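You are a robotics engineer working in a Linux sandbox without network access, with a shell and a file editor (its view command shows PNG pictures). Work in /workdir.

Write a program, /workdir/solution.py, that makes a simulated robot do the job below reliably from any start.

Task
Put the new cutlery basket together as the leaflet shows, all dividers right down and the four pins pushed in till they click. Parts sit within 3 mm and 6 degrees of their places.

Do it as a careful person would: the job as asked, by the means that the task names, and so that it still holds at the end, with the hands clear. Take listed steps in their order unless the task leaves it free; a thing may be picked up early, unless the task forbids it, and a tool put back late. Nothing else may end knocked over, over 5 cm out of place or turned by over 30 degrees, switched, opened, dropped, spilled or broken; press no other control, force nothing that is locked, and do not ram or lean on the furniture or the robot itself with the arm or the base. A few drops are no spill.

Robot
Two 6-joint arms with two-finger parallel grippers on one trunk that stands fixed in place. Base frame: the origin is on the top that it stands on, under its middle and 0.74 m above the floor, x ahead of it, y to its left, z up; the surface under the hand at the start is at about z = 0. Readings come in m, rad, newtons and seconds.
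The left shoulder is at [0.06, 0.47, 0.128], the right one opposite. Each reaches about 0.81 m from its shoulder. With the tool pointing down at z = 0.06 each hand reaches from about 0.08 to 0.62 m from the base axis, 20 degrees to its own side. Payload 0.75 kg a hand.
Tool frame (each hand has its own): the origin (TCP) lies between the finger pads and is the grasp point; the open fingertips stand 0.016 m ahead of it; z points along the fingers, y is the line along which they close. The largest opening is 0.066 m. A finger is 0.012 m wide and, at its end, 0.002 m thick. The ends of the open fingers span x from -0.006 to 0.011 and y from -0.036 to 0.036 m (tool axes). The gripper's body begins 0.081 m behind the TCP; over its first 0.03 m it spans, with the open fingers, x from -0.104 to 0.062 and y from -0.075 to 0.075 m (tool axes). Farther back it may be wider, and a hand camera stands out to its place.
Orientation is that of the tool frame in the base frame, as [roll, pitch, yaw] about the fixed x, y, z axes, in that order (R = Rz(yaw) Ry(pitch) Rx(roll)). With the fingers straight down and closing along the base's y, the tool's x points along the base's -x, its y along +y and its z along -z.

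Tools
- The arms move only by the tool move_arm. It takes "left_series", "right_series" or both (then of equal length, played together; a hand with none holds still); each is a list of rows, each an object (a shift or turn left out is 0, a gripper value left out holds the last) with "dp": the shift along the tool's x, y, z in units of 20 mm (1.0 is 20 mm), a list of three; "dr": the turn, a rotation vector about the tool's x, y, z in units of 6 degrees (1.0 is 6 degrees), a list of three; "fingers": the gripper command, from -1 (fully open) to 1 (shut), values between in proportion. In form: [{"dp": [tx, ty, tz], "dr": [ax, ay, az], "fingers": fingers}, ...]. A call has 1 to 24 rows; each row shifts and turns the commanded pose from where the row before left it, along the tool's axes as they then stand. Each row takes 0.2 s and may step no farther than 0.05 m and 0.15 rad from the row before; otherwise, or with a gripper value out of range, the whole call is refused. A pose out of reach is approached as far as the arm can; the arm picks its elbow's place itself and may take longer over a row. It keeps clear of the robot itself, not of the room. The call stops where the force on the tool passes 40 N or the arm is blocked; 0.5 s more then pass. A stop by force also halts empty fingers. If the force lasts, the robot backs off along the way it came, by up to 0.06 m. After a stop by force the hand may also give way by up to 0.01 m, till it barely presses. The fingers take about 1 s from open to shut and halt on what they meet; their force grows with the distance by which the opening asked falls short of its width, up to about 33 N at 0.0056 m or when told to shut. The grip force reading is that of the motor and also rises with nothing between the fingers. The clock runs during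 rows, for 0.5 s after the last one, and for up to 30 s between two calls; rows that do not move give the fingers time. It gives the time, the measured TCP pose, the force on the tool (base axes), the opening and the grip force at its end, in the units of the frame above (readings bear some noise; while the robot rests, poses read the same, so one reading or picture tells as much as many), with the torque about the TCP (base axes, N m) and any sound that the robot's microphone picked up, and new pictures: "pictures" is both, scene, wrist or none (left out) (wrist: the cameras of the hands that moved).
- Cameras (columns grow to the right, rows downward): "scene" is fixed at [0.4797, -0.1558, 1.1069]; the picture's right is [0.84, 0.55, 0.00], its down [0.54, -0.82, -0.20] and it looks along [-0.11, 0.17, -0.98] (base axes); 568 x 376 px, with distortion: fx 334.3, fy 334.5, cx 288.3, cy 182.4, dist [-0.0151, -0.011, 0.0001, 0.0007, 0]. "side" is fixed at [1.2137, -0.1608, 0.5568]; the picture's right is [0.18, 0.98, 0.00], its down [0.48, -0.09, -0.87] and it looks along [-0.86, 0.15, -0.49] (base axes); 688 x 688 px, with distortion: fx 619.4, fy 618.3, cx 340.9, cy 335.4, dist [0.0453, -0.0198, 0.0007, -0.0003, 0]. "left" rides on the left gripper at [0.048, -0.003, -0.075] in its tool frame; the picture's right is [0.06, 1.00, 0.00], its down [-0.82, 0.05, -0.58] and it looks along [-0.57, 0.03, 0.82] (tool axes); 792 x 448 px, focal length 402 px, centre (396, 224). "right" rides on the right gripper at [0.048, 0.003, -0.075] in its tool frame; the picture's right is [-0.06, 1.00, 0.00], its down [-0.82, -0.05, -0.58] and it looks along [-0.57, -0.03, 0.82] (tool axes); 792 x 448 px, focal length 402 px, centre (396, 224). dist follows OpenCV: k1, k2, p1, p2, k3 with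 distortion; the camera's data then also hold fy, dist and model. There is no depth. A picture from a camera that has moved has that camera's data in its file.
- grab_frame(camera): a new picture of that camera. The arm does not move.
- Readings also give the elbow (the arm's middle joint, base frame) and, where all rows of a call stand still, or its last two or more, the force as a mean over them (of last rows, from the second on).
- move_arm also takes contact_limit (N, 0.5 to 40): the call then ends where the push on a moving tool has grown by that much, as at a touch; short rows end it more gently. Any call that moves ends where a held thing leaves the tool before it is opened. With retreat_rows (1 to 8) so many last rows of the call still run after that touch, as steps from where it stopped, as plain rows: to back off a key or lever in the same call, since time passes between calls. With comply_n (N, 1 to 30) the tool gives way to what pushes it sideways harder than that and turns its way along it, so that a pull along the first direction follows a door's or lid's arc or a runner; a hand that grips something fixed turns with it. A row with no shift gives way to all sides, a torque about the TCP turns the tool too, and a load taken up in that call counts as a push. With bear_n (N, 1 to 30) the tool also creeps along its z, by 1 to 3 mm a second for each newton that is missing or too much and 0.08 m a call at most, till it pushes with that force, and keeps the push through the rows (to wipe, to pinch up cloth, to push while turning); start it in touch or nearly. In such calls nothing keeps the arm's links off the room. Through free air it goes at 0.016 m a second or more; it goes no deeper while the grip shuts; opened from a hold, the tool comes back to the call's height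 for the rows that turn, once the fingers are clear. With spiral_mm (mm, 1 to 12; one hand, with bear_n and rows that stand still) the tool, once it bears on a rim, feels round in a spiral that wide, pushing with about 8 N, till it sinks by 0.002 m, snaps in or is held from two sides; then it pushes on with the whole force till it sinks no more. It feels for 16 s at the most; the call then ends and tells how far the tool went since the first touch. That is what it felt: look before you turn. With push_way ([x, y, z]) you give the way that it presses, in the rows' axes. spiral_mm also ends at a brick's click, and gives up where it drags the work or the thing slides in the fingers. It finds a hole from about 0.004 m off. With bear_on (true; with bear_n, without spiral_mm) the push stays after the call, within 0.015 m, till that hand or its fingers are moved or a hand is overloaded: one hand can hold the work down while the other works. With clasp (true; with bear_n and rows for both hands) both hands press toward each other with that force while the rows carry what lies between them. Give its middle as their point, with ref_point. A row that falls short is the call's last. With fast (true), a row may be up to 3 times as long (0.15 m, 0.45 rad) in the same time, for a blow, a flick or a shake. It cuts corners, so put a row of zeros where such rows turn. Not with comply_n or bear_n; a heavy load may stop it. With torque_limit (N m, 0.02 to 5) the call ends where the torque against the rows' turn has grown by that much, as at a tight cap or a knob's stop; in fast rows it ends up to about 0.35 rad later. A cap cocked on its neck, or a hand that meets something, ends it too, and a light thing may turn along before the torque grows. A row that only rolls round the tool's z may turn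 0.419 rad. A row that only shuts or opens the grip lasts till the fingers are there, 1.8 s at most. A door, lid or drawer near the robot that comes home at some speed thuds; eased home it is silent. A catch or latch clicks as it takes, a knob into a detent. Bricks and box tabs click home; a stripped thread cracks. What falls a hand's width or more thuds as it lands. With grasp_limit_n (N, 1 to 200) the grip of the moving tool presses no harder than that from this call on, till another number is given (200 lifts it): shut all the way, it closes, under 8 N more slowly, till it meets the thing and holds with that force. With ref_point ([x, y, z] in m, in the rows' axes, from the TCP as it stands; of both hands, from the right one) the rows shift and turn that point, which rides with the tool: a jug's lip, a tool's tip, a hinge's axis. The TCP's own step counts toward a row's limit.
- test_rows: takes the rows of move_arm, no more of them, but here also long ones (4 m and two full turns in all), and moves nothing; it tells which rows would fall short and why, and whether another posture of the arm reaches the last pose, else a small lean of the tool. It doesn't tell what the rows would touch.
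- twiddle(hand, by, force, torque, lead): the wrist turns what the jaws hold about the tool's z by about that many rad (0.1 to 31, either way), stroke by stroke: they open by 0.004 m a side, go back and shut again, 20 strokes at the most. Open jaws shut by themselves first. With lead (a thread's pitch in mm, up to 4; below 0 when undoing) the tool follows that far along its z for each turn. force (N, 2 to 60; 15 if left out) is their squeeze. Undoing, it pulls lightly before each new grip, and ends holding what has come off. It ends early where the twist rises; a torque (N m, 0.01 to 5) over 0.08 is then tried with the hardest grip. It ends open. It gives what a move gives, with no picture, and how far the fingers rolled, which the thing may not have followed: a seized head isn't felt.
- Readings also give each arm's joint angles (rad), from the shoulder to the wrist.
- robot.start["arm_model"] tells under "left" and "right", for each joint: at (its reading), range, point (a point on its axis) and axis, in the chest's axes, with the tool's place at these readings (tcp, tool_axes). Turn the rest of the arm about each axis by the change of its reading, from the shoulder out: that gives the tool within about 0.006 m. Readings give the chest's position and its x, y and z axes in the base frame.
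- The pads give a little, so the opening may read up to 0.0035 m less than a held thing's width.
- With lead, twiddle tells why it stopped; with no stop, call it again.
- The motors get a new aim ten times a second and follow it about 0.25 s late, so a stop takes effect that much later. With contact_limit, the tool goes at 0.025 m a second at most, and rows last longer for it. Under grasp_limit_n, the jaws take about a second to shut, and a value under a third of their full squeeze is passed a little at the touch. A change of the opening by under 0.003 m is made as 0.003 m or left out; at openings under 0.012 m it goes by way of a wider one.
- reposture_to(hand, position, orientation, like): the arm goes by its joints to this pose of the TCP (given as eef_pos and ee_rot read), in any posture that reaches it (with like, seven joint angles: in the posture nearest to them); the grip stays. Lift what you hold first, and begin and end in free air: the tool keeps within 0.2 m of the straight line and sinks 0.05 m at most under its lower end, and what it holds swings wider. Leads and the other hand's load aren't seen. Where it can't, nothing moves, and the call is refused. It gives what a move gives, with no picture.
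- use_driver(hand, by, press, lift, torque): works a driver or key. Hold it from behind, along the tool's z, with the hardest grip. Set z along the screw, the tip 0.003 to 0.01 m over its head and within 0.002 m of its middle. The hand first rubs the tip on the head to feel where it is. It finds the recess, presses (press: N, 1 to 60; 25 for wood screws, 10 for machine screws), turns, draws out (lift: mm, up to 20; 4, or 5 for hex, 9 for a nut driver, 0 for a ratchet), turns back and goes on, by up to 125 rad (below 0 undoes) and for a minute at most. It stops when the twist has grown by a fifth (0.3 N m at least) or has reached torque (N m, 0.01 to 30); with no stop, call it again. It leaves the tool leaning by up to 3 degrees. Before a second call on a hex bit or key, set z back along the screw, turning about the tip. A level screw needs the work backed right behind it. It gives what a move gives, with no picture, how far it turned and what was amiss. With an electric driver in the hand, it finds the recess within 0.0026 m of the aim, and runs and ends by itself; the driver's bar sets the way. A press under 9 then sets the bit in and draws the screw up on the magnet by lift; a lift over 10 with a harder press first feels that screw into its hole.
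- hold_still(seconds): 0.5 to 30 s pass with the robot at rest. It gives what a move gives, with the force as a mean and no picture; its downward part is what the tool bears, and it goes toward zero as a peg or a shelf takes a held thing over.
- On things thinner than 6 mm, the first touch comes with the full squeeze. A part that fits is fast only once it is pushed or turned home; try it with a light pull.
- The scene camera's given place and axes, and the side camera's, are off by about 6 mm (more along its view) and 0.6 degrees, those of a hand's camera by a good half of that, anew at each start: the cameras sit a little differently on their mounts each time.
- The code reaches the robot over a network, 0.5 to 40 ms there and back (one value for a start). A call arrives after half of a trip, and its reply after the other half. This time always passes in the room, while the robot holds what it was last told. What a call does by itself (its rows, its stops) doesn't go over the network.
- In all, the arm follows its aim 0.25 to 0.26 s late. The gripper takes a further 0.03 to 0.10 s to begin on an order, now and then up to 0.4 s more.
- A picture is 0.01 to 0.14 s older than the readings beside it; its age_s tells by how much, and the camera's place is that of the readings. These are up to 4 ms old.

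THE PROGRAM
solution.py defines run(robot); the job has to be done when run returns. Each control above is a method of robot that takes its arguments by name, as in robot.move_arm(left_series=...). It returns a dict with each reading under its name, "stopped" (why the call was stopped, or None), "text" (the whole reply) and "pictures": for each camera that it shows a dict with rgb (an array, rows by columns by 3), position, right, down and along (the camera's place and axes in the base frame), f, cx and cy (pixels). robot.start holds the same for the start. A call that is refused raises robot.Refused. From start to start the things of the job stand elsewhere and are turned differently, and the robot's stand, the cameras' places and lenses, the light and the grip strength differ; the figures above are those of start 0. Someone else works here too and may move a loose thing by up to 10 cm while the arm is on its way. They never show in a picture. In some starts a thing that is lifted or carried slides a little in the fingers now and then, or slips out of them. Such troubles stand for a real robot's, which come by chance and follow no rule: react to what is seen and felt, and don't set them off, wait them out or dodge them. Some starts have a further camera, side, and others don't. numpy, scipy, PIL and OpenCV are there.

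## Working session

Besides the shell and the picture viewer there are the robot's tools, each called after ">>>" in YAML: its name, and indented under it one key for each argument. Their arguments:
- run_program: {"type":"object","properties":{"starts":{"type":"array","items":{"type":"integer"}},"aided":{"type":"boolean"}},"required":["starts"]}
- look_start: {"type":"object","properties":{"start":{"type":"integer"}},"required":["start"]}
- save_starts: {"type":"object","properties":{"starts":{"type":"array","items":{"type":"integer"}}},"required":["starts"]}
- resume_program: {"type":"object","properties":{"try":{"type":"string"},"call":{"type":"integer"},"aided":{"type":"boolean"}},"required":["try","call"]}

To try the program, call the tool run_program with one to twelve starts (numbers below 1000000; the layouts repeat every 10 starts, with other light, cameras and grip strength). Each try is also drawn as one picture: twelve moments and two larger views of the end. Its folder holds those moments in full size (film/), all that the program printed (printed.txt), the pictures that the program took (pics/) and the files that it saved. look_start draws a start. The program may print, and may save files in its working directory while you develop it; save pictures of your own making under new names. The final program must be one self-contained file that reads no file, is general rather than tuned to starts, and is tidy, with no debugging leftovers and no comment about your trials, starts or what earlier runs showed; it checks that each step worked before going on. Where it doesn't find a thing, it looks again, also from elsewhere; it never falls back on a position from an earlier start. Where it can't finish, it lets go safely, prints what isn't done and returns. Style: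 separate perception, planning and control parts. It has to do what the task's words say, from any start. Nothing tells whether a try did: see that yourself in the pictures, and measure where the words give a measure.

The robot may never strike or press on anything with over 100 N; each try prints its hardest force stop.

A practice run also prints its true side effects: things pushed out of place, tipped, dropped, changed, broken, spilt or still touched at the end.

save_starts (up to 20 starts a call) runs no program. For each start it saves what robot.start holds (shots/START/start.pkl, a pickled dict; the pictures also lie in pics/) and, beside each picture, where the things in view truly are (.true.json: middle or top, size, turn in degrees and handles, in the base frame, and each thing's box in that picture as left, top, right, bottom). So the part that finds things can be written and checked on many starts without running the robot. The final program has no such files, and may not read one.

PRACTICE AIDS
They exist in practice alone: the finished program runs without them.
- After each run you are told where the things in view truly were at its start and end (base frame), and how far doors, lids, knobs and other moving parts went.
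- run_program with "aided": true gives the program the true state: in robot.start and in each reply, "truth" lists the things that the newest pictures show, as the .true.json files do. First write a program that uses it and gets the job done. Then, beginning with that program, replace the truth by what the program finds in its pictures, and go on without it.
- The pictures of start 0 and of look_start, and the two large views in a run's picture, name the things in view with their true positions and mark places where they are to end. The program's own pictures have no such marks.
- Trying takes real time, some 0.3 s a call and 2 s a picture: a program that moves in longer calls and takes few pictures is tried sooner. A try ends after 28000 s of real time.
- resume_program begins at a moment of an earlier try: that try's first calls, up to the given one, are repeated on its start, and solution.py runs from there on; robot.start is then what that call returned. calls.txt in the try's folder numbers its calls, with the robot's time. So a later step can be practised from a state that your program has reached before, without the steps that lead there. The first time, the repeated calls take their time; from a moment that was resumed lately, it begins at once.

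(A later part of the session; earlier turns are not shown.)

```bash
cd /workdir && ls && wc -l dev/src/*.py
```

```text
dev
lay.py
mont.py
pics
runs
shots
solution.py
start0
    85 dev/src/00_head.py
    65 dev/src/05_dev.py
   163 dev/src/10_models.py
   202 dev/src/20_belief.py
   287 dev/src/22_view.py
   106 dev/src/24_tracker.py
   134 dev/src/26_search.py
   319 dev/src/30_plan.py
   186 dev/src/40_control.py
   128 dev/src/45_scout.py
   342 dev/src/50_job.py
  2017 total
```

```bash
cd /workdir && cat dev/src/00_head.py dev/src/05_dev.py dev/src/10_models.py dev/src/20_belief.py
```

```text
"""Puts the cutlery basket together: long dividers, short dividers, corner posts, rim, locking pins.

Lengths are in mm and angles in rad; poses are 4 x 4 matrices in the robot's base frame.
The file has five parts: models, perception, planning, control and the job itself.
"""
import collections
import contextlib
import itertools

import cv2
import numpy as np
from scipy.spatial import cKDTree
from scipy.spatial.distance import cdist
from scipy.spatial.transform import Rotation

HANDS = ("left", "right")
OTHER = {"left": "right", "right": "left"}
DEG = np.pi / 180
X, Y, Z = np.eye(3)


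class Trouble(Exception):
    """A step could not be done."""


class Brushed(Trouble):
    """An arm's links have touched something."""


def rot(turn):
    return cv2.Rodrigues(np.asarray(turn, float))[0]


def pose(shift=(0, 0, 0), turn=(0, 0, 0)):
    """A pose from a shift and a rotation vector or matrix."""
    out = np.eye(4)
    out[:3, :3] = turn if np.ndim(turn) == 2 else rot(turn)
    out[:3, 3] = shift
    return out


def log(frame):
    """The shift and the rotation vector of a pose."""
    return np.r_[frame[:3, 3], Rotation.from_matrix(frame[:3, :3]).as_rotvec()]


def inv(frame):
    return pose(-frame[:3, 3] @ frame[:3, :3], frame[:3, :3].T)


def carry(frame, points):
    return np.asarray(points, float) @ frame[:3, :3].T + frame[:3, 3]


def raised(frame, height):
    return pose(height * Z) @ frame


def adjoint(frame):
    """Maps a small motion (shift, turn) in a frame's own axes to its parent's."""
    out = np.zeros((6, 6))
    out[:3, :3] = out[3:, 3:] = frame[:3, :3]
    out[:3, 3:] = np.cross(frame[:3, 3], frame[:3, :3].T).T
    return out


def spread(shift, turn):
    """Standard deviations along (mm) and about (degrees) three axes."""
    return np.r_[np.broadcast_to(shift, 3), np.broadcast_to(turn, 3) * DEG]


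def unit(vectors):
    return vectors / (np.linalg.norm(vectors, axis=-1, keepdims=True) + 1e-12)


def ramp(values, zero, one):
    return np.clip((values - zero) / (one - zero), 0, 1)


def heading(vector):
    return np.arctan2(vector[1], vector[0])


def wrap(angle):
    return (angle + np.pi) % (2 * np.pi) - np.pi
import pickle, os, sys, time, traceback, io
np.set_printoptions(precision=1, suppress=True, linewidth=200)
BF = pose((350, -46, 12), 135 * DEG * Z)
NOTES, SERVO, LAST, LOG = [], [], {}, []
RESUME = STOP = None
HOOK = {}
T0 = time.time()
def note(*words):
    NOTES.append("%d " % len(LOG) + " ".join(str(w) for w in words))
    if os.environ.get("LOUD"): print(NOTES[-1])
def where(T):
    l = log(inv(BF) @ T)
    return "(%.0f,%.0f,%.0f|%.0f)" % (l[0], l[1], l[2] + 12, l[5] / DEG)
def seen(job, views, part, found):
    note("   see", "".join(v.hand[0] for v in views), part.shape.name[:2], [round(float(s), 2) for s in found[part]], " ".join(p.shape.name[:2] + "".join(str(min(9, int(s * 10))) for s in f) for p, f in found.items() if f and p is not part))
    if "seen" in HOOK: HOOK["seen"](job, views, part, found)
class Logged:
    def __init__(self, robot):
        self._r, self.start, self.Refused = robot, robot.start, robot.Refused
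    def __getattr__(self, name):
        def call(**kw):
            r = getattr(self._r, name)(**kw)
            s = dict(r)
            if r.get("pictures"): s["pictures"] = {c: {k: v for k, v in p.items() if k != "rgb"} for c, p in r["pictures"].items()}
            LOG.append((name, kw, s)); LAST.update(s)
            ex = [l for l in r.get("text", "").split("\n") if l and not l.startswith(("t:", "left_", "right_", "chest", "left joints", "right joints", "hardest press"))]
            if ex and name != "grab_frame": note("!!", ex)
            return r
        return call
def dumps(job):
    G = globals()
    names = {id(v): k for k, v in G.items() if isinstance(v, Shape) or (isinstance(v, type) and v.__module__ == Part.__module__)}
    names.update({id(h): "STEPS[%d]" % k for k, h in enumerate(STEPS)}); names[id(job.scout.robot)] = "robot"
    class P(pickle.Pickler):
        def persistent_id(self, o): return names.get(id(o))
    f = io.BytesIO(); P(f).dump(job); return f.getvalue()
def loads(data, robot):
    class U(pickle.Unpickler):
        def persistent_load(self, n): return robot if n == "robot" else eval(n, globals())
    return U(io.BytesIO(data)).load()
CHECK = {}
class Stop(BaseException): pass
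def checkpoint(job, handling):
    n = len(LOG) + (RESUME[1] if RESUME else 0)
    if n in CHECK: return
    CHECK[n] = (len(LOG), dumps(job)); note("CHECKPOINT", n, "%.0fs" % (time.time() - T0))
    if STOP and STOP(job, handling): raise Stop()
def dev_run(robot):
    robot = Logged(robot)
    start = dict(robot.start); job = None
    try:
        if RESUME:
            job = loads(pickle.load(open("/workdir/runs/%s/log.pkl" % RESUME[0], "rb"))["check"][RESUME[1]][1], robot)
        else:
            job = Job(robot)
        job.work()
    except Stop:
        note("stop")
    except BaseException:
        note(traceback.format_exc()[-1200:])
    if not os.environ.get("REPLAY"):
        pickle.dump(dict(start=start, log=LOG, servo=SERVO, check=CHECK, resume=RESUME), open("log.pkl", "wb"))
        open("notes.txt", "w").write("\n".join(NOTES) + "\n")
        print(NOTES[-1][-600:], "\n%d calls %d pictures %.0f s" % (len(LOG), sum(n == "grab_frame" for n, _, _ in LOG), time.time() - T0))
    return job
# ======================================================================================
# Models: the parts of the kit and the robot's arms
# ======================================================================================

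def box(x, y, z):
    """A solid from three (low, high) spans: middle, half sizes and a flag for round."""
    spans = np.array([x, y, z], float)
    return np.r_[spans.mean(1), np.ptp(spans, axis=1) / 2, 0]


def cylinder(x, y, radius, z):
    return np.array([x, y, np.mean(z), radius, radius, np.ptp(z) / 2, 1])


def distances(local, solids):
    """Signed distances of points (solid, point, xyz), each in its solid's own frame."""
    half, is_round = solids[:, None, 3:6], solids[:, None, 6] > 0
    over = np.abs(local) - half
    over[..., 0] = np.where(is_round, np.hypot(local[..., 0], local[..., 1]) - half[..., 0], over[..., 0])
    over[..., 1] = np.where(is_round, -1e3, over[..., 1])
    return np.linalg.norm(np.maximum(over, 0), axis=-1) + np.minimum(over.max(-1), 0)


class Shape:
    """A rigid thing made of boxes and upright cylinders, with sample points along its edges."""

    def __init__(self, name, colour, solids, spacing):
        self.name, self.colour, self.solids = name, colour, np.array(solids)
        self.half = (np.abs(self.solids[:, :3]) + self.solids[:, 3:6]).max(0)
        self.is_round = bool(self.solids[:, 6].all())
        samples = np.concatenate([self._edge_samples(solid, spacing) for solid in self.solids])
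        for face in (2, 3):
            beside = samples[:, 0] + 0.3 * samples[:, face]
            samples = samples[distances(beside - self.solids[:, None, :3], self.solids).min(0) > 0.1]
        self.points, self.tangents, self.face_a, self.face_b = samples.transpose(1, 0, 2)

    @staticmethod
    def _edge_samples(solid, spacing):
        """Rows of point, tangent and the normals of the two faces that meet there."""
        if solid[6]:
            angles = np.arange(40) * np.pi / 20
            corners = np.c_[np.cos(angles), np.sin(angles), 0 * angles] * solid[3] * 1.001
        else:
            corners = np.array([[1, 1, 0], [-1, 1, 0], [-1, -1, 0], [1, -1, 0]]) * solid[3:6]
        sides = np.roll(corners, -1, axis=0) - corners
        normals = unit(np.cross(sides, Z))
        up = solid[5] * Z
        rows = []
        for k, corner in enumerate(corners + solid[:3]):
            for start, span, face_a, face_b in ((corner + up, sides[k], Z, normals[k]),
                                                (corner - up, sides[k], -Z, normals[k]),
                                                (corner - up, 2 * up, normals[k - 1], normals[k])):
                count = max(1, round(np.linalg.norm(span) / (spacing if face_a[2] else min(spacing, 2.5))))
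                rows += [(start + span * (i + 0.5) / count, unit(span), face_a, face_b) for i in range(count)]
        return np.array(rows)


def divider(name, colour, half_length, cuts, cut_side):
    """A plate 4 mm thick and 50 mm high with half-height cuts in its upper (1) or lower (-1) edge."""
    ends = [-half_length, *[cut + side for cut in cuts for side in (-2.5, 2.5)], half_length]
    teeth = [box(ends[i:i + 2], (-2, 2), (0, 25 * cut_side)) for i in range(0, len(ends), 2)]
    return Shape(name, colour, [box((-half_length, half_length), (-2, 2), (0, -25 * cut_side)), *teeth], 4)


def frame_solids(thickness, radius, z, lift=0):
    """Four straight sides joined by four round corners, as the basket and its rim have."""
    x, y, t = *CORNERS[0], thickness / 2
    return ([box((-x, x), (s * y - t, s * y + t), (z[0] + lift, z[1])) for s in (-1, 1)]
            + [box((s * x - t, s * x + t), (-y, y), (z[0] + lift, z[1])) for s in (-1, 1)]
            + [cylinder(*corner, radius, z) for corner in CORNERS])


# The basket's own frame lies under its middle, with x along its long sides.
CORNERS = np.array([(135, 105), (-135, 105), (-135, -105), (135, -105)], float)
LONG_SLOTS, SHORT_SLOTS = (-51.5, 0, 51.5), (-66.5, 0, 66.5)
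BOARD_TOP, FLOOR_TOP, WALL_TOP = 12, 5, 60
HOLE_PITCH = np.array([11.9, 11.85])
FLOOR_HOLES = np.array([(*(HOLE_PITCH * (i, j + 0.5)), FLOOR_TOP) for i in range(-10, 11) for j in range(-8, 8)])

BASKET = Shape("basket", "grey", frame_solids(4, 13.4, (0, WALL_TOP))
               + [box((-135, 135), (-105, 105), (0, FLOOR_TOP))], 4)
LONG = divider("long divider", "blue", 132, SHORT_SLOTS, 1)
SHORT = divider("short divider", "yellow", 102, LONG_SLOTS, -1)
POST = Shape("post", "grey", [cylinder(0, 0, 9, (-25, 25))], 1.5)
RIM = Shape("rim", "green", frame_solids(6, 13.5, (-10, 10), 2), 5)
PIN = Shape("pin", "red", [cylinder(0, 0, 8.4, (42.3, 44)), cylinder(0, 0, 10, (32, 42.3)),
                           cylinder(0, 0, 3.8, (-44, 32))], 1.5)

# Things to keep clear of. The leaflet leans back from its lower edge, which lies along its x.
LEAFLET = Shape("leaflet", "grey", [box((-210, 210), (-2, 2), (0, 305))], 100)
LEAFLET_LEAN = pose(turn=-29.5 * DEG * X)
TRUNK = Shape("trunk", "grey", [cylinder(0, 0, 24, (0, 1000)), cylinder(0, 0, 50, (0, 110))], 1000)
PIN_HOLDER = Shape("holder", "wood", [cylinder(0, 0, 21, (-44, -12))], 100)


class Linkage:
    """The six joints of one arm: waist, shoulder, elbow, forearm roll, wrist pitch, wrist roll."""
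    JOINTS = [0, 1, 3, 4, 5, 6]
    CRANK, UPPER, FORE, HAND = 59.6, 300, 300, 199.8

    def __init__(self, start, hand):
        model = start["arm_model"][hand]
        self.sense = np.sign(model["axis"][0][2])
        self.shoulder = 1000 * (np.array(start["chest position"]) + model["point"][1])
        self.limits = np.array(model["range"])[self.JOINTS]
        self.axes = [self.sense * Z, Y, Y, self.sense * Z, Y, self.sense * Z]
        self.links = np.array([0 * Z, (self.CRANK, 0, self.UPPER), 0 * Z, self.FORE * Z, 0 * Z, self.HAND * Z])

    def forward(self, q):
        """The tool's pose, and a point and the axis of each joint."""
        turn, place, points, axes = np.eye(3), self.shoulder, [], []
        for angle, axis, link in zip(q, self.axes, self.links):
            points.append(place)
            axes.append(turn @ axis)
            turn = turn @ rot(angle * axis)
            place = place + turn @ link
        return pose(place, turn), np.array(points), np.array(axes)

    def jacobian(self, q, about):
        """How each joint shifts and turns a point that rides with the tool."""
        _, points, axes = self.forward(q)
        return np.vstack([np.cross(axes, about - points).T, axes.T])

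    def inverse(self, tool):
        """The joint angles for a pose of the tool, elbow up, or None if it is out of reach."""
        wrist = tool[:3, 3] - self.HAND * tool[:3, 2] - self.shoulder
        upper, crank = np.hypot(self.CRANK, self.UPPER), np.arctan2(self.CRANK, self.UPPER)
        cosine = (wrist @ wrist - upper ** 2 - self.FORE ** 2) / (2 * upper * self.FORE)
        if abs(cosine) >= 1:
            return None
        bend, waist = np.arccos(cosine), heading(wrist)
        shoulder = (np.arctan2(np.hypot(*wrist[:2]), wrist[2]) - crank
                    - np.arctan2(self.FORE * np.sin(bend), upper + self.FORE * cosine))
        rest = (rot(waist * Z) @ rot((shoulder + bend + crank) * Y)).T @ tool[:3, :3]
        roll, pitch, spin = heading(rest[:2, 2]), np.arccos(np.clip(rest[2, 2], -1, 1)), heading(rest[2] * (-1, 1, 0))
        return np.array([waist * self.sense, shoulder, bend + crank, roll * self.sense, pitch, spin * self.sense])

    def weight_torques(self, q):
        """The torque (N m) that the arm's own weight puts on each joint."""
        tool, points, axes = self.forward(q)
        torques = np.zeros(6)
        for middle, mass, joints in (((points[1] + points[2]) / 2, 0.8, 2), ((points[2] + points[4]) / 2, 0.7, 3),
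                                     (0.6 * points[4] + 0.4 * tool[:3, 3], 0.9, 6)):
            lever = (middle - points[:joints]) / 1000
            torques[:joints] += 9.81 * mass * (lever[:, 0] * axes[:joints, 1] - lever[:, 1] * axes[:joints, 0])
        return torques


FINGERTIP, FINGER_WIDTH = 16, 12


def block(x, y, z):
    return np.array(list(itertools.product(x, y, z)), float)


def finger_hulls(gap):
    """Corner points of the convex pieces of both fingers, in the tool's frame."""
    blade = np.vstack([block((-4.5, 6), (-0.3, 2), [17.5]), block((-20, 26), (-0.3, 43), [-81])])
    root = block((-25, 31), (5, 50), (-81, -51))
    return [(piece + Y * gap / 2) * (1, side, 1) for side in (-1, 1) for piece in (blade, root)]


GRIPPER_HULLS = [block((-30, 30), (-78, 78), (-78, -125)), block((-104, 62), (-28, 28), (-72, -135))]
# ======================================================================================
# Perception: what the cameras show, and a filter that holds where everything is
# ======================================================================================

class Part:
    """One thing of the kit. Its parent is None (it stands by itself), a hand or the basket."""

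    def __init__(self, shape):
        self.shape, self.parent = shape, None
        self.is_checked = False  # the last look found it where it is believed to be
        self.has_clicked, self.presses = False, 0


class Belief:
    """A Kalman filter over the poses of the parts and the errors of both arms and their cameras."""
    PLAY = np.array([1.5, 1.5, 1.5, 2.5, 2.0, 2.5]) * 1e-3

    def __init__(self, start):
        self.links = {hand: Linkage(start, hand) for hand in HANDS}
        self.values, self.slots, self.cov = {}, {}, np.zeros((0, 0))
        self.parts, self.q, self.gap, self.mount = [], {}, {}, {}
        for hand in HANDS:
            self._add((hand, "offset"), np.zeros(6), [0.015, 0.025, 0.025, 0.06, 0.06, 0.06])
            self._add((hand, "give"), np.zeros(6), [0.003] * 6)
            self._add((hand, "lash"), np.zeros(6), [0.005] * 6)
            self._add((hand, "play"), np.zeros(6), self.PLAY)
            self._add((hand, "eye"), np.eye(4), [2.5] * 3 + [0.006] * 3)
            self.mount[hand] = inv(read_tool(start, hand)) @ read_camera(start["pictures"][hand])
        self.read(start)

    def _add(self, key, value, sigma):
        size = len(self.cov)
        self.values[key], self.slots[key] = value, slice(size, size + 6)
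        self.cov = np.pad(self.cov, (0, 6))
        self.cov[size:, size:] = np.diag(np.square(sigma))

    def add_part(self, shape, frame, sigma):
        part = Part(shape)
        self._add(part, frame, sigma)
        self.parts.append(part)
        return part

    def remove_part(self, part):
        self.parts.remove(part)

    def read(self, reply):
        """Takes over new readings. The play of a joint that has moved is unknown again."""
        for hand in HANDS:
            q = self.links[hand].inverse(read_tool(reply, hand))
            if q is None:
                q = np.array(reply[hand + "_joint angles"])[Linkage.JOINTS]
            travel = np.maximum(np.abs(q - self.q.get(hand, q)) - 0.0008, 0)
            keep, slot = np.exp(-travel / 0.02), self.slots[hand, "play"]
            self.values[hand, "play"] = self.values[hand, "play"] * keep
            self.cov[slot] *= keep[:, None]
            self.cov[:, slot] *= keep
            self.cov[slot, slot] += np.diag(self.PLAY ** 2 * (1 - keep ** 2) + 0.0002 ** 2 * (travel.max() > 0))
            slot = self.slots[hand, "offset"]
            self.cov[slot, slot] += np.diag(0.001 ** 2 * travel)
            self.q[hand], self.gap[hand] = q, 1000 * reply[hand + "_finger_gap"]

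    def joint_errors(self, hand, q):
        """How far the joints truly stand from a reading, and how that depends on the filter's state."""
        load = self.links[hand].weight_torques(q)
        factors = {"offset": np.ones(6), "give": load, "lash": np.tanh(load / 0.1), "play": np.ones(6)}
        return sum(self.values[hand, name] * factor for name, factor in factors.items()), factors

    def angles(self, hand):
        return self.q[hand] + self.joint_errors(hand, self.q[hand])[0]

    def of_shape(self, shape):
        return [part for part in self.parts if part.shape is shape]

    def corners(self, part, frame=None):
        """The corners of a box round a part, where it is or at a given pose."""
        return carry(self.pose(part) if frame is None else frame, block(*[(-half, half) for half in part.shape.half]))

    def held(self, hand):
        return next((part for part in self.parts if part.parent == hand), None)

    def locate(self, what):
        """The pose of a part, a hand's tool or a (hand, "eye"), and its derivative by the state."""
        slope = np.zeros((6, len(self.cov)))
        if what is None:
            return np.eye(4), slope
        if what in HANDS:
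            errors, factors = self.joint_errors(what, self.q[what])
            twists = self.links[what].jacobian(self.q[what] + errors, np.zeros(3))
            for name, factor in factors.items():
                slope[:, self.slots[what, name]] = twists * factor
            return self.links[what].forward(self.q[what] + errors)[0], slope
        if isinstance(what, Part):
            frame, slope = self.locate(what.parent)
        else:
            frame, slope = self.locate(what[0])
            frame = frame @ self.mount[what[0]]
        frame = frame @ self.values[what]
        slope[:, self.slots[what]] += adjoint(frame)
        return frame, slope

    def pose(self, what):
        return self.locate(what)[0]

    def relative(self, what, reference):
        """The pose of one thing in the frame of another, and its derivative in its own axes."""
        (frame, slope), (base, base_slope) = self.locate(what), self.locate(reference)
        return inv(base) @ frame, adjoint(inv(frame)) @ (slope - base_slope)

    def doubt(self, what, reference):
        slope = self.relative(what, reference)[1]
        return slope @ self.cov @ slope.T

    def shifted(self, values, change):
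        return {key: value @ pose(*change[self.slots[key]].reshape(2, 3)) if value.ndim == 2
                else value + change[self.slots[key]] for key, value in values.items()}

    def update(self, what, reference, measure, rounds):
        """Iterated update from evidence on a relative pose; tells whether the evidence was taken.

        measure(round, pose, prior mean, prior covariance) gives the information matrix and vector
        on a small motion of that pose, or None to leave everything as it was.
        """
        prior, change = self.values, np.zeros(len(self.cov))
        for number in range(rounds):
            frame, slope = self.relative(what, reference)
            spread = self.cov @ slope.T
            evidence = measure(number, frame, -slope @ change, slope @ spread)
            if evidence is None:
                self.values = prior
                return False
            matrix, vector = evidence
            gain = spread @ np.linalg.inv(np.eye(6) + matrix @ slope @ spread)
            change = gain @ (vector + matrix @ slope @ change)
            self.values = self.shifted(prior, change)
        self.cov = self.cov - gain @ matrix @ spread.T
        self.cov = (self.cov + self.cov.T) / 2
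        return True

    def constrain(self, what, reference, frame, sigma):
        """Takes as evidence that a relative pose is as given, within sigma along and about its own axes."""
        matrix = np.diag(1 / np.square(sigma))
        self.update(what, reference, lambda _, now, *prior: (matrix, matrix @ log(inv(now) @ frame)), 2)

    def loosen(self, part, sigma, axes=None):
        """Allows that a part has shifted along and turned about its own axes, or those of a hand."""
        spread = adjoint(self.relative(axes or part, part)[0]) * sigma
        self.cov[self.slots[part], self.slots[part]] += spread @ spread.T

    def attach(self, part, parent):
        """From now on the part moves with this parent."""
        self.values[part], slope = self.relative(part, parent)
        part.parent = parent
        self.cov[self.slots[part]] = slope @ self.cov
        self.cov[:, self.slots[part]] = self.cov @ slope.T

    def reset(self, part, parent, frame, sigma):
        """Forgets where a part was and puts it at a pose in its parent's frame."""
        slot = self.slots[part]
        self.values[part], part.parent = frame, parent
        self.cov[slot] = self.cov[:, slot] = 0
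        self.cov[slot, slot] = np.diag(np.square(sigma))


def read_tool(reply, hand):
    turn = Rotation.from_euler("xyz", reply[hand + "_ee_rot"]).as_matrix()
    return pose(1000 * np.array(reply[hand + "_eef_pos"]), turn)


def read_camera(picture):
    axes = np.array([picture["right"], picture["down"], picture["along"]]).T
    return pose(1000 * np.array(picture["position"]), Rotation.from_matrix(axes).as_matrix())


class Solids:
    """The solids of some parts at given poses, for casting rays and measuring distances."""

    def __init__(self, placed):
        self.owners = [part for part, _ in placed]
        self.solids = np.concatenate([part.shape.solids for part, _ in placed])
        self.owner = np.concatenate([[k] * len(part.shape.solids) for k, part in enumerate(self.owners)])
        self.turns = np.array([frame[:3, :3] for _, frame in placed])[self.owner]
        self.middles = np.concatenate([carry(frame, part.shape.solids[:, :3]) for part, frame in placed])

    def distances(self, points):
        return distances((points - self.middles[:, None]) @ self.turns, self.solids)

    def cast(self, origin, rays):
        """How far each ray goes (in its own lengths) and the number of the part that it meets, or -1."""
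        start = (origin - self.middles[:, None]) @ self.turns
        way = rays @ self.turns + 1e-9
        half, is_round = self.solids[:, None, 3:6], self.solids[:, 6] > 0
        enter, leave = (-np.sign(way) * half - start) / way, (np.sign(way) * half - start) / way
        flat_start, flat_way = start[is_round, :, :2], way[is_round, :, :2]
        square = (flat_way ** 2).sum(-1)
        nearest = -(flat_start * flat_way).sum(-1) / square
        chord = nearest ** 2 - ((flat_start ** 2).sum(-1) - half[is_round, :, 0] ** 2) / square
        chord = np.sign(chord) * np.sqrt(np.abs(chord))
        enter[is_round, :, 0], leave[is_round, :, 0] = nearest - chord, nearest + chord
        enter, leave = enter.max(-1), leave.min(-1)
        enter[(enter > leave) | (enter < 0)] = np.inf
        length = enter.min(0)
        return length, np.where(np.isfinite(length), self.owner[enter.argmin(0)], -1)
```

```bash
cd /workdir && cat dev/src/22_view.py dev/src/24_tracker.py
```

```text
TINTS = {"blue": (-1, 0, 1), "yellow": (-1.2, 2.2, -1), "green": (-0.6, 1.2, -0.6), "red": (1, -1.6, 0.6)}


def tint(rgb, colour):
    """How strongly white-balanced pixels lean to a colour; wood and grey give about 0, the kit's parts over 0.15."""
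    total = rgb.sum(-1) + 25
    if colour == "grey":
        return (0.3 - np.ptp(rgb, axis=-1) / total * 1.2) * ramp(total, 90, 150)
    if colour == "red":
        return rgb @ np.float32(TINTS[colour]) / total * (rgb[..., 0] > rgb[..., 2]) - 0.03
    return rgb @ np.float32(TINTS[colour]) / total


def colour_share(rgb, colour):
    """How surely white-balanced pixels have a colour, from 0 to 1."""
    red, green, blue = np.moveaxis(rgb / (rgb.sum(-1, keepdims=True) + 25), -1, 0)
    if colour == "wood":
        return ramp(red - blue, 0.08, 0.14) * ramp(red - green, 0.28, 0.2) * ramp(red - green, 0, 0.04)
    if colour == "yellow":
        return ramp(tint(rgb, colour), 0.06, 0.12) * (red > green)
    return ramp(tint(rgb, colour), *{"blue": (0.12, 0.22), "green": (0.08, 0.16)}.get(colour, (0.12, 0.2)))


class View:
    """One picture, white-balanced, with its camera's pose and a mask of what the robot's arms hide."""

    def __init__(self, picture, hand=None):
        self.hand, self.frame = hand, read_camera(picture)
        self.focus, self.centre = picture["f"], np.array([picture["cx"], picture["cy"]])
        rgb = np.asarray(picture["rgb"], np.float32)
        if picture.get("dist") is not None:
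            lens, plain = ([[self.focus, 0, self.centre[0]], [0, fy, self.centre[1]], [0, 0, 1]]
                           for fy in (picture.get("fy", self.focus), self.focus))
            rgb = cv2.undistort(rgb, np.array(lens), np.array(picture["dist"], float), None, np.array(plain))
        pixels = rgb[::4, ::4].reshape(-1, 3)
        neutral = pixels[(np.ptp(pixels, axis=1) < 0.25 * pixels.max(1)) & (pixels.max(1) > 45)]
        if len(neutral) > 200:
            rgb = rgb / np.median(neutral / neutral.mean(1, keepdims=True), axis=0)
        self.rgb = cv2.GaussianBlur(rgb.astype(np.float32), (0, 0), 0.6)
        self.free = np.ones(rgb.shape[:2], np.uint8)
        self._spots = None

    def pixels(self, points):
        """Where points in the camera's frame lie in the picture."""
        return points[..., :2] / np.maximum(points[..., 2:], 1) * self.focus + self.centre

    def rays(self, pixels):
        return np.concatenate([(pixels - self.centre) / self.focus, np.ones(pixels.shape[:-1] + (1,))], axis=-1)

    @staticmethod
    def sample(image, pixels):
        pixels = np.clip(pixels, -10, 5000).astype(np.float32)
        if pixels.ndim == 2:
            return View.sample(image, pixels[:, None])[:, 0]
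        return cv2.remap(image, pixels[..., 0], pixels[..., 1], cv2.INTER_LINEAR)

    def shows(self, points):
        """Whether points in the camera's frame lie in the picture, clear of the arms."""
        return (points[..., 2] > 20) & (self.sample(self.free, self.pixels(points)) > 0)

    def hide(self, points):
        """Masks the convex hull of points in the camera's frame."""
        front, behind = points[points[:, 2] >= 8], points[points[:, 2] < 8]
        if len(front) < 3:
            return
        share = (front[:, None, 2:] - 8) / (front[:, None, 2:] - behind[:, 2:])
        cut = (front[:, None] + share * (behind - front[:, None])).reshape(-1, 3)
        hull = cv2.convexHull(np.round(self.pixels(np.vstack([front, cut]))).astype(np.int32))
        cv2.fillConvexPoly(self.free, hull, 0)

    def mask_arms(self, belief):
        to_camera = inv(self.frame)
        self.free[:] = 1
        for hand in HANDS:
            tool = to_camera @ belief.pose(hand)
            for piece in finger_hulls(belief.gap[hand]):
                self.hide(carry(tool, piece))
            if hand != self.hand:
                for piece in GRIPPER_HULLS:
                    self.hide(carry(tool, piece))
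                joints = carry(to_camera, belief.links[hand].forward(belief.q[hand])[1])
                cube = block(*[(-35, 35)] * 3)
                for a, b in ((joints[1], joints[2]), (joints[2], joints[4]), (joints[4], carry(tool, -110 * Z))):
                    self.hide(np.vstack([a + cube, b + cube]))
        self.free = cv2.erode(self.free, np.ones((7, 7), np.uint8), borderValue=0)

    def spots(self):
        """The middles of small dark spots, such as the holes in the basket's floor."""
        if self._spots is None:
            grey = self.rgb.mean(2)
            around = cv2.GaussianBlur(cv2.morphologyEx(grey, cv2.MORPH_CLOSE, np.ones((27, 27), np.uint8)), (0, 0), 2)
            dark = (grey < 0.62 * around) & (around > 30)
            _, _, stats, middles = cv2.connectedComponentsWithStats(dark.astype(np.uint8), connectivity=4)
            width, height, area = stats[:, 2:5].T
            self._spots = middles[(area > 6) & (np.maximum(width, height) < 36) & (area > 0.42 * width * height)]
        return self._spots


CHOICES = 4


class Clues:
    """Measurements along lines in a picture: for each line a few places where its feature may lie.

    slopes: how a small motion of the part shifts the feature along the line (px);
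    offsets, weights: the candidate places and their strengths; is_edge: an outline, not a hole.
    """

    def __init__(self, slopes, offsets, weights, is_edge):
        self.slopes, self.offsets, self.weights, self.is_edge = slopes, offsets, weights, is_edge

    @staticmethod
    def join(*clues):
        return Clues(*(np.concatenate([getattr(c, name) for c in clues])
                       for name in ("slopes", "offsets", "weights", "is_edge")))

    def agreement(self, motion, sigma):
        """For each line and candidate, how well it agrees with one or many motions of the part."""
        misses = self.offsets - (motion @ self.slopes.T)[..., None]
        return self.weights * np.exp(-0.5 * (misses / sigma) ** 2)

    def consensus(self, mean, cov, rng, tries=96):
        """The motion that most lines agree on, and whether it has no close rival.

        Each try walks through lines at random, and each line that it takes narrows its prior.
        """
        usable = np.flatnonzero(self.weights.max(1) > 0.2)
        if len(usable) == 0:
            return mean, True
        motions, covs, each = np.tile(mean, (tries, 1)), np.tile(cov, (tries, 1, 1)), np.arange(tries)
        for _ in range(20):
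            line = rng.choice(usable, tries)
            spread = np.einsum("hab,hb->ha", covs, self.slopes[line])
            variance = (spread * self.slopes[line]).sum(1) + 0.5
            misses = self.offsets[line] - (motions * self.slopes[line]).sum(1)[:, None]
            odds = self.weights[line] * np.exp(-0.5 * misses ** 2 / variance[:, None])
            choice = (odds * rng.random(odds.shape)).argmax(1)
            gain = spread / variance[:, None] * (odds[each, choice] > 0.01)[:, None]
            motions += gain * misses[each, choice][:, None]
            covs -= gain[:, :, None] * spread[:, None]
        surprise = np.einsum("ha,ab,hb->h", motions - mean, np.linalg.pinv(cov, 1e-12), motions - mean)
        score = self.agreement(motions, 1.0).max(2).mean(1) * min(len(self.slopes), 80) - 0.3 * surprise
        best = motions[score.argmax()]
        elsewhere = (np.abs((motions - best) @ self.slopes.T) > 3).mean(1) > 0.4
        return best, not (elsewhere & (score > 0.85 * score.max())).any()

    def evidence(self, motion, mean, cov):
        """Refines a motion; gives the information matrix and vector, and each line's agreement."""
        lines = np.arange(len(self.slopes))
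        for sigma in (1.5, 1.1, 0.8, 0.8):
            agreement = self.agreement(motion, sigma)
            choice = agreement.argmax(1)
            weight, offset = agreement[lines, choice], self.offsets[lines, choice]
            for group, noise, most in ((self.is_edge, 0.5, 30), (~self.is_edge, 0.3, 40)):
                weight[group] /= noise ** 2 * max(1, weight[group].sum() / most)
            slopes = np.c_[self.slopes, self.is_edge]
            matrix, vector = slopes.T @ (slopes * weight[:, None]), slopes.T @ (weight * offset)
            # All outlines of a part may lie a little too far in or out together.
            common = matrix[:6, 6] / (matrix[6, 6] + 1 / 0.4 ** 2)
            matrix, vector = matrix[:6, :6] - np.outer(common, matrix[6, :6]), vector[:6] - common * vector[6]
            motion = mean + cov @ np.linalg.solve(np.eye(6) + matrix @ cov, vector - matrix @ mean)
        return matrix, vector, self.agreement(motion, 1.2).max(1)


def line_slopes(view, frame, points, normals):
    """How far a small motion of a part shifts its points along lines in the picture."""
    seen = carry(frame, points)
    push = np.c_[normals, -(normals * seen[:, :2]).sum(1) / seen[:, 2]] * (view.focus / seen[:, 2:]) @ frame[:3, :3]
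    return np.c_[push, np.cross(points, push)]


def outline(view, part, frame, scene):
    """The edge points of a part that should show: points, pixels, outward directions, and which are creases.

    frame is the part's pose in the camera's frame, scene all solids in that frame. A crease is an
    edge of a top face that is seen against the part's own colour.
    """
    shape = part.shape
    to_eye = unit(inv(frame)[:3, 3] - shape.points)
    facing_a, facing_b = (to_eye * shape.face_a).sum(1), (to_eye * shape.face_b).sum(1)
    on_top = (shape.face_a[:, 2] > 0.5) & (shape.points[:, 2] > shape.half[2] - 0.5) & (facing_a > 0.2)
    on_top &= not shape.is_round
    chosen = (facing_a * facing_b < 0) | on_top
    if shape is BASKET:
        chosen &= shape.points[:, 2] > WALL_TOP / 2
    if shape is PIN and part.parent is None:
        chosen &= shape.points[:, 2] > -8  # the rest stands in its holder
    chosen &= view.shows(carry(frame, shape.points))
    points, on_top = shape.points[chosen], on_top[chosen]
    if not len(points):
        return points, np.zeros((0, 2)), np.zeros((0, 2)), on_top
    outward = shape.face_b[chosen] + shape.face_a[chosen] * ~on_top[:, None]
    seen = carry(frame, points)
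    pixels = view.pixels(seen)
    along = view.pixels(carry(frame, points + shape.tangents[chosen])) - pixels
    normals = unit(along[:, ::-1] * (1, -1))
    across = ((view.pixels(carry(frame, points + outward)) - pixels) * normals).sum(1)
    normals *= np.sign(across)[:, None]
    depth, owner = scene.cast(np.zeros(3), view.rays(np.vstack([pixels + step * normals for step in (-2.5, 3)])))
    (depth_in, depth_out), (owner_in, owner_out) = depth.reshape(2, -1), owner.reshape(2, -1)
    crease = np.array([other.shape.colour for other in scene.owners] + [""])[owner_out] == shape.colour
    good = (owner_in == scene.owners.index(part)) & (depth_in > seen[:, 2] - 12)
    good &= np.linalg.norm(along, axis=1) > 0.35 * view.focus / seen[:, 2]
    good &= depth_out > seen[:, 2] - 1.5
    good &= ~crease | (on_top & (np.abs(across) > 0.7)) | (shape is POST)
    return points[good], pixels[good], normals[good], crease[good]


def edge_clues(view, part, frame, scene, cov):
    """Looks for a part's edges on either side of where they are expected."""
    points, pixels, normals, crease = outline(view, part, frame, scene)
    if not len(points):
        return Clues(np.zeros((0, 6)), np.zeros((0, CHOICES)), np.zeros((0, CHOICES)), np.zeros(0, bool))
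    slopes = line_slopes(view, frame, points, normals)
    reach = np.minimum(3 + 3 * np.sqrt(np.einsum("na,ab,nb->n", slopes, cov, slopes)), 60)
    steps = np.arange(-np.ceil(reach.max()) - 3, np.ceil(reach.max()) + 3.1, 0.5)
    path = pixels[:, None] + steps[:, None] * normals[:, None]
    profile, free = view.sample(view.rgb, path), view.sample(view.free, path)
    change = np.linalg.norm(profile[:, 7:-3] - profile[:, 3:-7], axis=2)
    before, peak, after = change[:, :-2], change[:, 1:-1], change[:, 2:]
    inner, outer, steps = profile[:, 2:-10], profile[:, 10:-2], steps[6:-6]
    inside, outside = (tint(side, part.shape.colour) for side in (inner, outer))
    brighter = ramp(inner.sum(2) / (outer.sum(2) + 1), 1, 1.1)
    stands_out = ramp(inside - outside, 0.01, 0.06)
    if part.shape.colour == "grey":
        weights = ramp(inside, 0.08, 0.16) * np.maximum(np.maximum(stands_out, brighter), 0.4)
    else:
        weights = ramp(inside, 0, 0.06) * np.where(crease[:, None], brighter, np.maximum(stands_out, 0.5 * brighter))
    weights *= ramp(peak / (inner.sum(2) + 30), 0.012, 0.05) * (peak >= 0.6 * cv2.dilate(peak, np.ones((1, 9), np.uint8)))
    weights *= (peak >= before) & (peak > after) & (np.abs(steps) < reach[:, None]) & (free[:, 6:-6] > 0)
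    offsets = steps + 0.25 * np.clip((before - after) / (before - 2 * peak + after - 1e-6), -2, 2)
    best = np.argsort(-weights * np.sqrt(peak), axis=1)[:, :CHOICES]
    return Clues(slopes, np.take_along_axis(offsets, best, 1), np.take_along_axis(weights, best, 1),
                 np.ones(len(points), bool))


def open_holes(view, frame, scene):
    """The holes of the basket's floor that should show whole, and large enough to be found."""
    seen = carry(frame, FLOOR_HOLES)
    size = (view.focus * 5 / np.maximum(seen[:, 2], 1)) ** 2 * np.abs(unit(seen) @ frame[:3, 2])
    holes = FLOOR_HOLES[view.shows(seen) & (size > 14)]
    if not len(holes):
        return holes
    corners = carry(frame, holes[:, None] + 3.5 * np.array([X + Y, X - Y, Y - X, -X - Y]))
    clear = scene.cast(np.zeros(3), corners.reshape(-1, 3))[0].reshape(-1, 4) > 0.995
    return holes[(clear & view.shows(corners)).all(1)]


def hole_clues(view, frame, scene):
    """Pairs the holes in the basket's floor with the nearest dark spots."""
    holes, spots = open_holes(view, frame, scene), view.spots()
    if len(spots) < CHOICES or not len(holes):
        holes, offsets = holes[:0], np.zeros((0, CHOICES, 2))
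    else:
        pixels = view.pixels(carry(frame, holes))
        offsets = spots[cKDTree(spots).query(pixels, CHOICES)[1]] - pixels[:, None]
    weights = np.linalg.norm(offsets, axis=2)
    weights = ramp(weights, 2 * weights[:, :1] + 6, weights[:, :1] + 2)
    return Clues.join(*(Clues(line_slopes(view, frame, holes, np.tile(normal, (len(holes), 1))), offsets @ normal,
                              weights, np.zeros(len(holes), bool)) for normal in np.eye(2)))


def hole_pattern(view, frame):
    """Grows the grid of floor holes from a seed; gives their pixels and places, true up to whole pitches."""
    spots = view.spots()
    if len(spots) < 30:
        return None
    eye = inv(frame)
    rays = view.rays(spots) @ eye[:3, :3].T
    cells = (eye[:3, 3] + rays * (FLOOR_TOP - eye[2, 3]) / rays[:, 2:])[:, :2] / HOLE_PITCH
    tree = cKDTree(cells)
    neighbours = sum(tree.query(cells + step)[0] < 0.3 for step in itertools.product((-1, 0, 1), repeat=2))
    best = None
    for seed in np.argsort(-neighbours + 0.01 * np.linalg.norm(cells, axis=1))[:6]:
        grid = cells - cells[seed]
        for radius, slack in ((1.5, 0.3), (2.5, 0.3), (4, 0.15), (6, 0.15), (9, 0.15), (14, 0.15), (22, 0.1), (22, 0.08)):
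            whole = np.round(grid)
            member = (np.linalg.norm(grid - whole, axis=1) < slack) & (np.abs(whole).max(1) < radius)
            mapping = cv2.findHomography(spots[member], whole[member])[0] if member.sum() >= 6 else None
            if mapping is None:
                break
            grid = cv2.perspectiveTransform(spots[None], mapping)[0]
        else:
            if member.sum() >= 30 and (best is None or member.sum() > len(best[0])):
                places = (whole[member] + np.round(cells[seed] - (0, 0.5)) + (0, 0.5)) * HOLE_PITCH
                best = spots[member], np.c_[places, np.full(len(places), FLOOR_TOP)]
    return best
class Tracker:
    """Fits the known parts into the hand cameras' pictures and feeds the result to the filter."""
    SEEN, SURE = 0.5, 0.7  # the share of its expected features that shows a known part, and a new one

    def __init__(self, belief):
        self.belief = belief
        self.rng = np.random.default_rng(0)

    def scene(self, view):
        to_camera = inv(self.belief.pose((view.hand, "eye")))
        return Solids([(part, to_camera @ self.belief.pose(part)) for part in self.belief.parts])

    @staticmethod
    def clues(view, part, frame, scene, cov):
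        edges = edge_clues(view, part, frame, scene, cov)
        return Clues.join(edges, hole_clues(view, frame, scene)) if part.shape is BASKET else edges

    def refresh(self, view):
        view.frame = self.belief.pose((view.hand, "eye"))
        view.mask_arms(self.belief)

    def fit(self, view, part, start=None):
        """Updates the filter from one part in one picture, if need be from a given pose in the camera's frame.

        Gives the share of the expected features that were found, or None if the picture cannot tell.
        """
        found = [None]

        def measure(number, frame, mean, cov):
            if start is not None and number < 3:
                matrix = np.diag([1e2] * 3 + [1e6] * 3)
                return matrix, matrix @ log(inv(frame) @ start)
            wide = number == 0
            if view.shows(carry(frame, part.shape.points[::3])).sum() < 4:
                return None
            clues = self.clues(view, part, frame, self.scene(view), cov if wide else 0 * cov)
            if len(clues.slopes) < 18:
                return None
            motion, is_clear = clues.consensus(mean, cov, self.rng) if wide else (np.zeros(6), True)
            matrix, vector, agreement = clues.evidence(motion, mean, cov)
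            if agreement.mean() > 0.4 and not is_clear:
                return None
            found[0] = agreement.mean()
            return (matrix, vector) if found[0] > (0.2 if wide else self.SEEN) else None

        taken = self.belief.update(part, (view.hand, "eye"), measure, 3 if start is None else 5)
        return found[0] if taken or (found[0] or 0) <= 0.2 else min(found[0], self.SEEN)

    def refit(self, view, part, sigma, axes=None):
        """Tries whether a part has moved by about sigma; gives its share if it is surely found, else changes nothing."""
        values, cov = self.belief.values, self.belief.cov.copy()
        self.belief.loosen(part, sigma, axes)
        before = self.belief.pose(part)  # DEV
        share = self.fit(view, part)
        if (share or 0) > self.SURE:
            note("   refit", part.shape.name, log(inv(before) @ self.belief.pose(part)) / spread(1, 1))  # DEV
            return share
        self.belief.values, self.belief.cov = values, cov
        return None

    def track(self, views, basket):
        """Fits all parts, the best known first; gives each one's shares of found features."""
        found = {part: [] for part in self.belief.parts}
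        for view in views:
            self.refresh(view)
            eye = (view.hand, "eye")
            for part in sorted(found, key=lambda part: (part is not basket, np.trace(self.belief.doubt(part, eye)[:3, :3]))):
                share = self.fit(view, part)
                if share is not None and share <= self.SEEN and part.parent is None:
                    share = self.refit(view, part, spread((5, 5, 5), 1.5)) or share
                if share is not None:
                    found[part].append(share)
                    part.is_checked |= share > self.SURE
            self.refresh(view)
        LAST["found"] = found  # DEV
        return found

    def lock_on(self, view, basket):
        """Finds the basket in a picture whose camera is known only roughly; tells whether that is certain."""
        self.refresh(view)
        frame = self.belief.relative(basket, (view.hand, "eye"))[0]
        pattern = hole_pattern(view, frame)
        if pattern is None:
            return False
        pixels, places = pattern
        for _ in range(6):
            slopes = np.vstack([line_slopes(view, frame, places, np.tile(normal, (len(places), 1)))
                                for normal in np.eye(2)])
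            misses = (pixels - view.pixels(carry(frame, places))).T.ravel()
            frame = frame @ pose(*np.linalg.lstsq(slopes, misses, rcond=None)[0].reshape(2, 3))
        ranking = []
        for step in itertools.product(range(-5, 6), repeat=2):
            shift = np.r_[step * HOLE_PITCH, 0]
            strays = (np.abs(places - shift)[:, :2] > CORNERS[0] - 2).any(1).sum()
            if strays < 0.05 * len(places):
                trial = frame @ pose(shift)
                clues = self.clues(view, basket, trial, Solids([(basket, trial)]), np.zeros((6, 6)))
                agreement = clues.agreement(np.zeros(6), 1.2).max(1)
                score = (agreement[clues.is_edge] - 0.4).sum() + (agreement[~clues.is_edge] - 0.7).sum() - strays
                ranking.append((score, trial))
        ranking.sort(key=lambda entry: -entry[0])
        note("lock", [round(entry[0]) for entry in ranking[:3]])  # DEV
        if not ranking or ranking[0][0] < 25 + max([0] + [score for score, _ in ranking[1:]]):
            return False
        basket.is_checked = (self.fit(view, basket, ranking[0][1]) or 0) > self.SEEN
        return basket.is_checked
```

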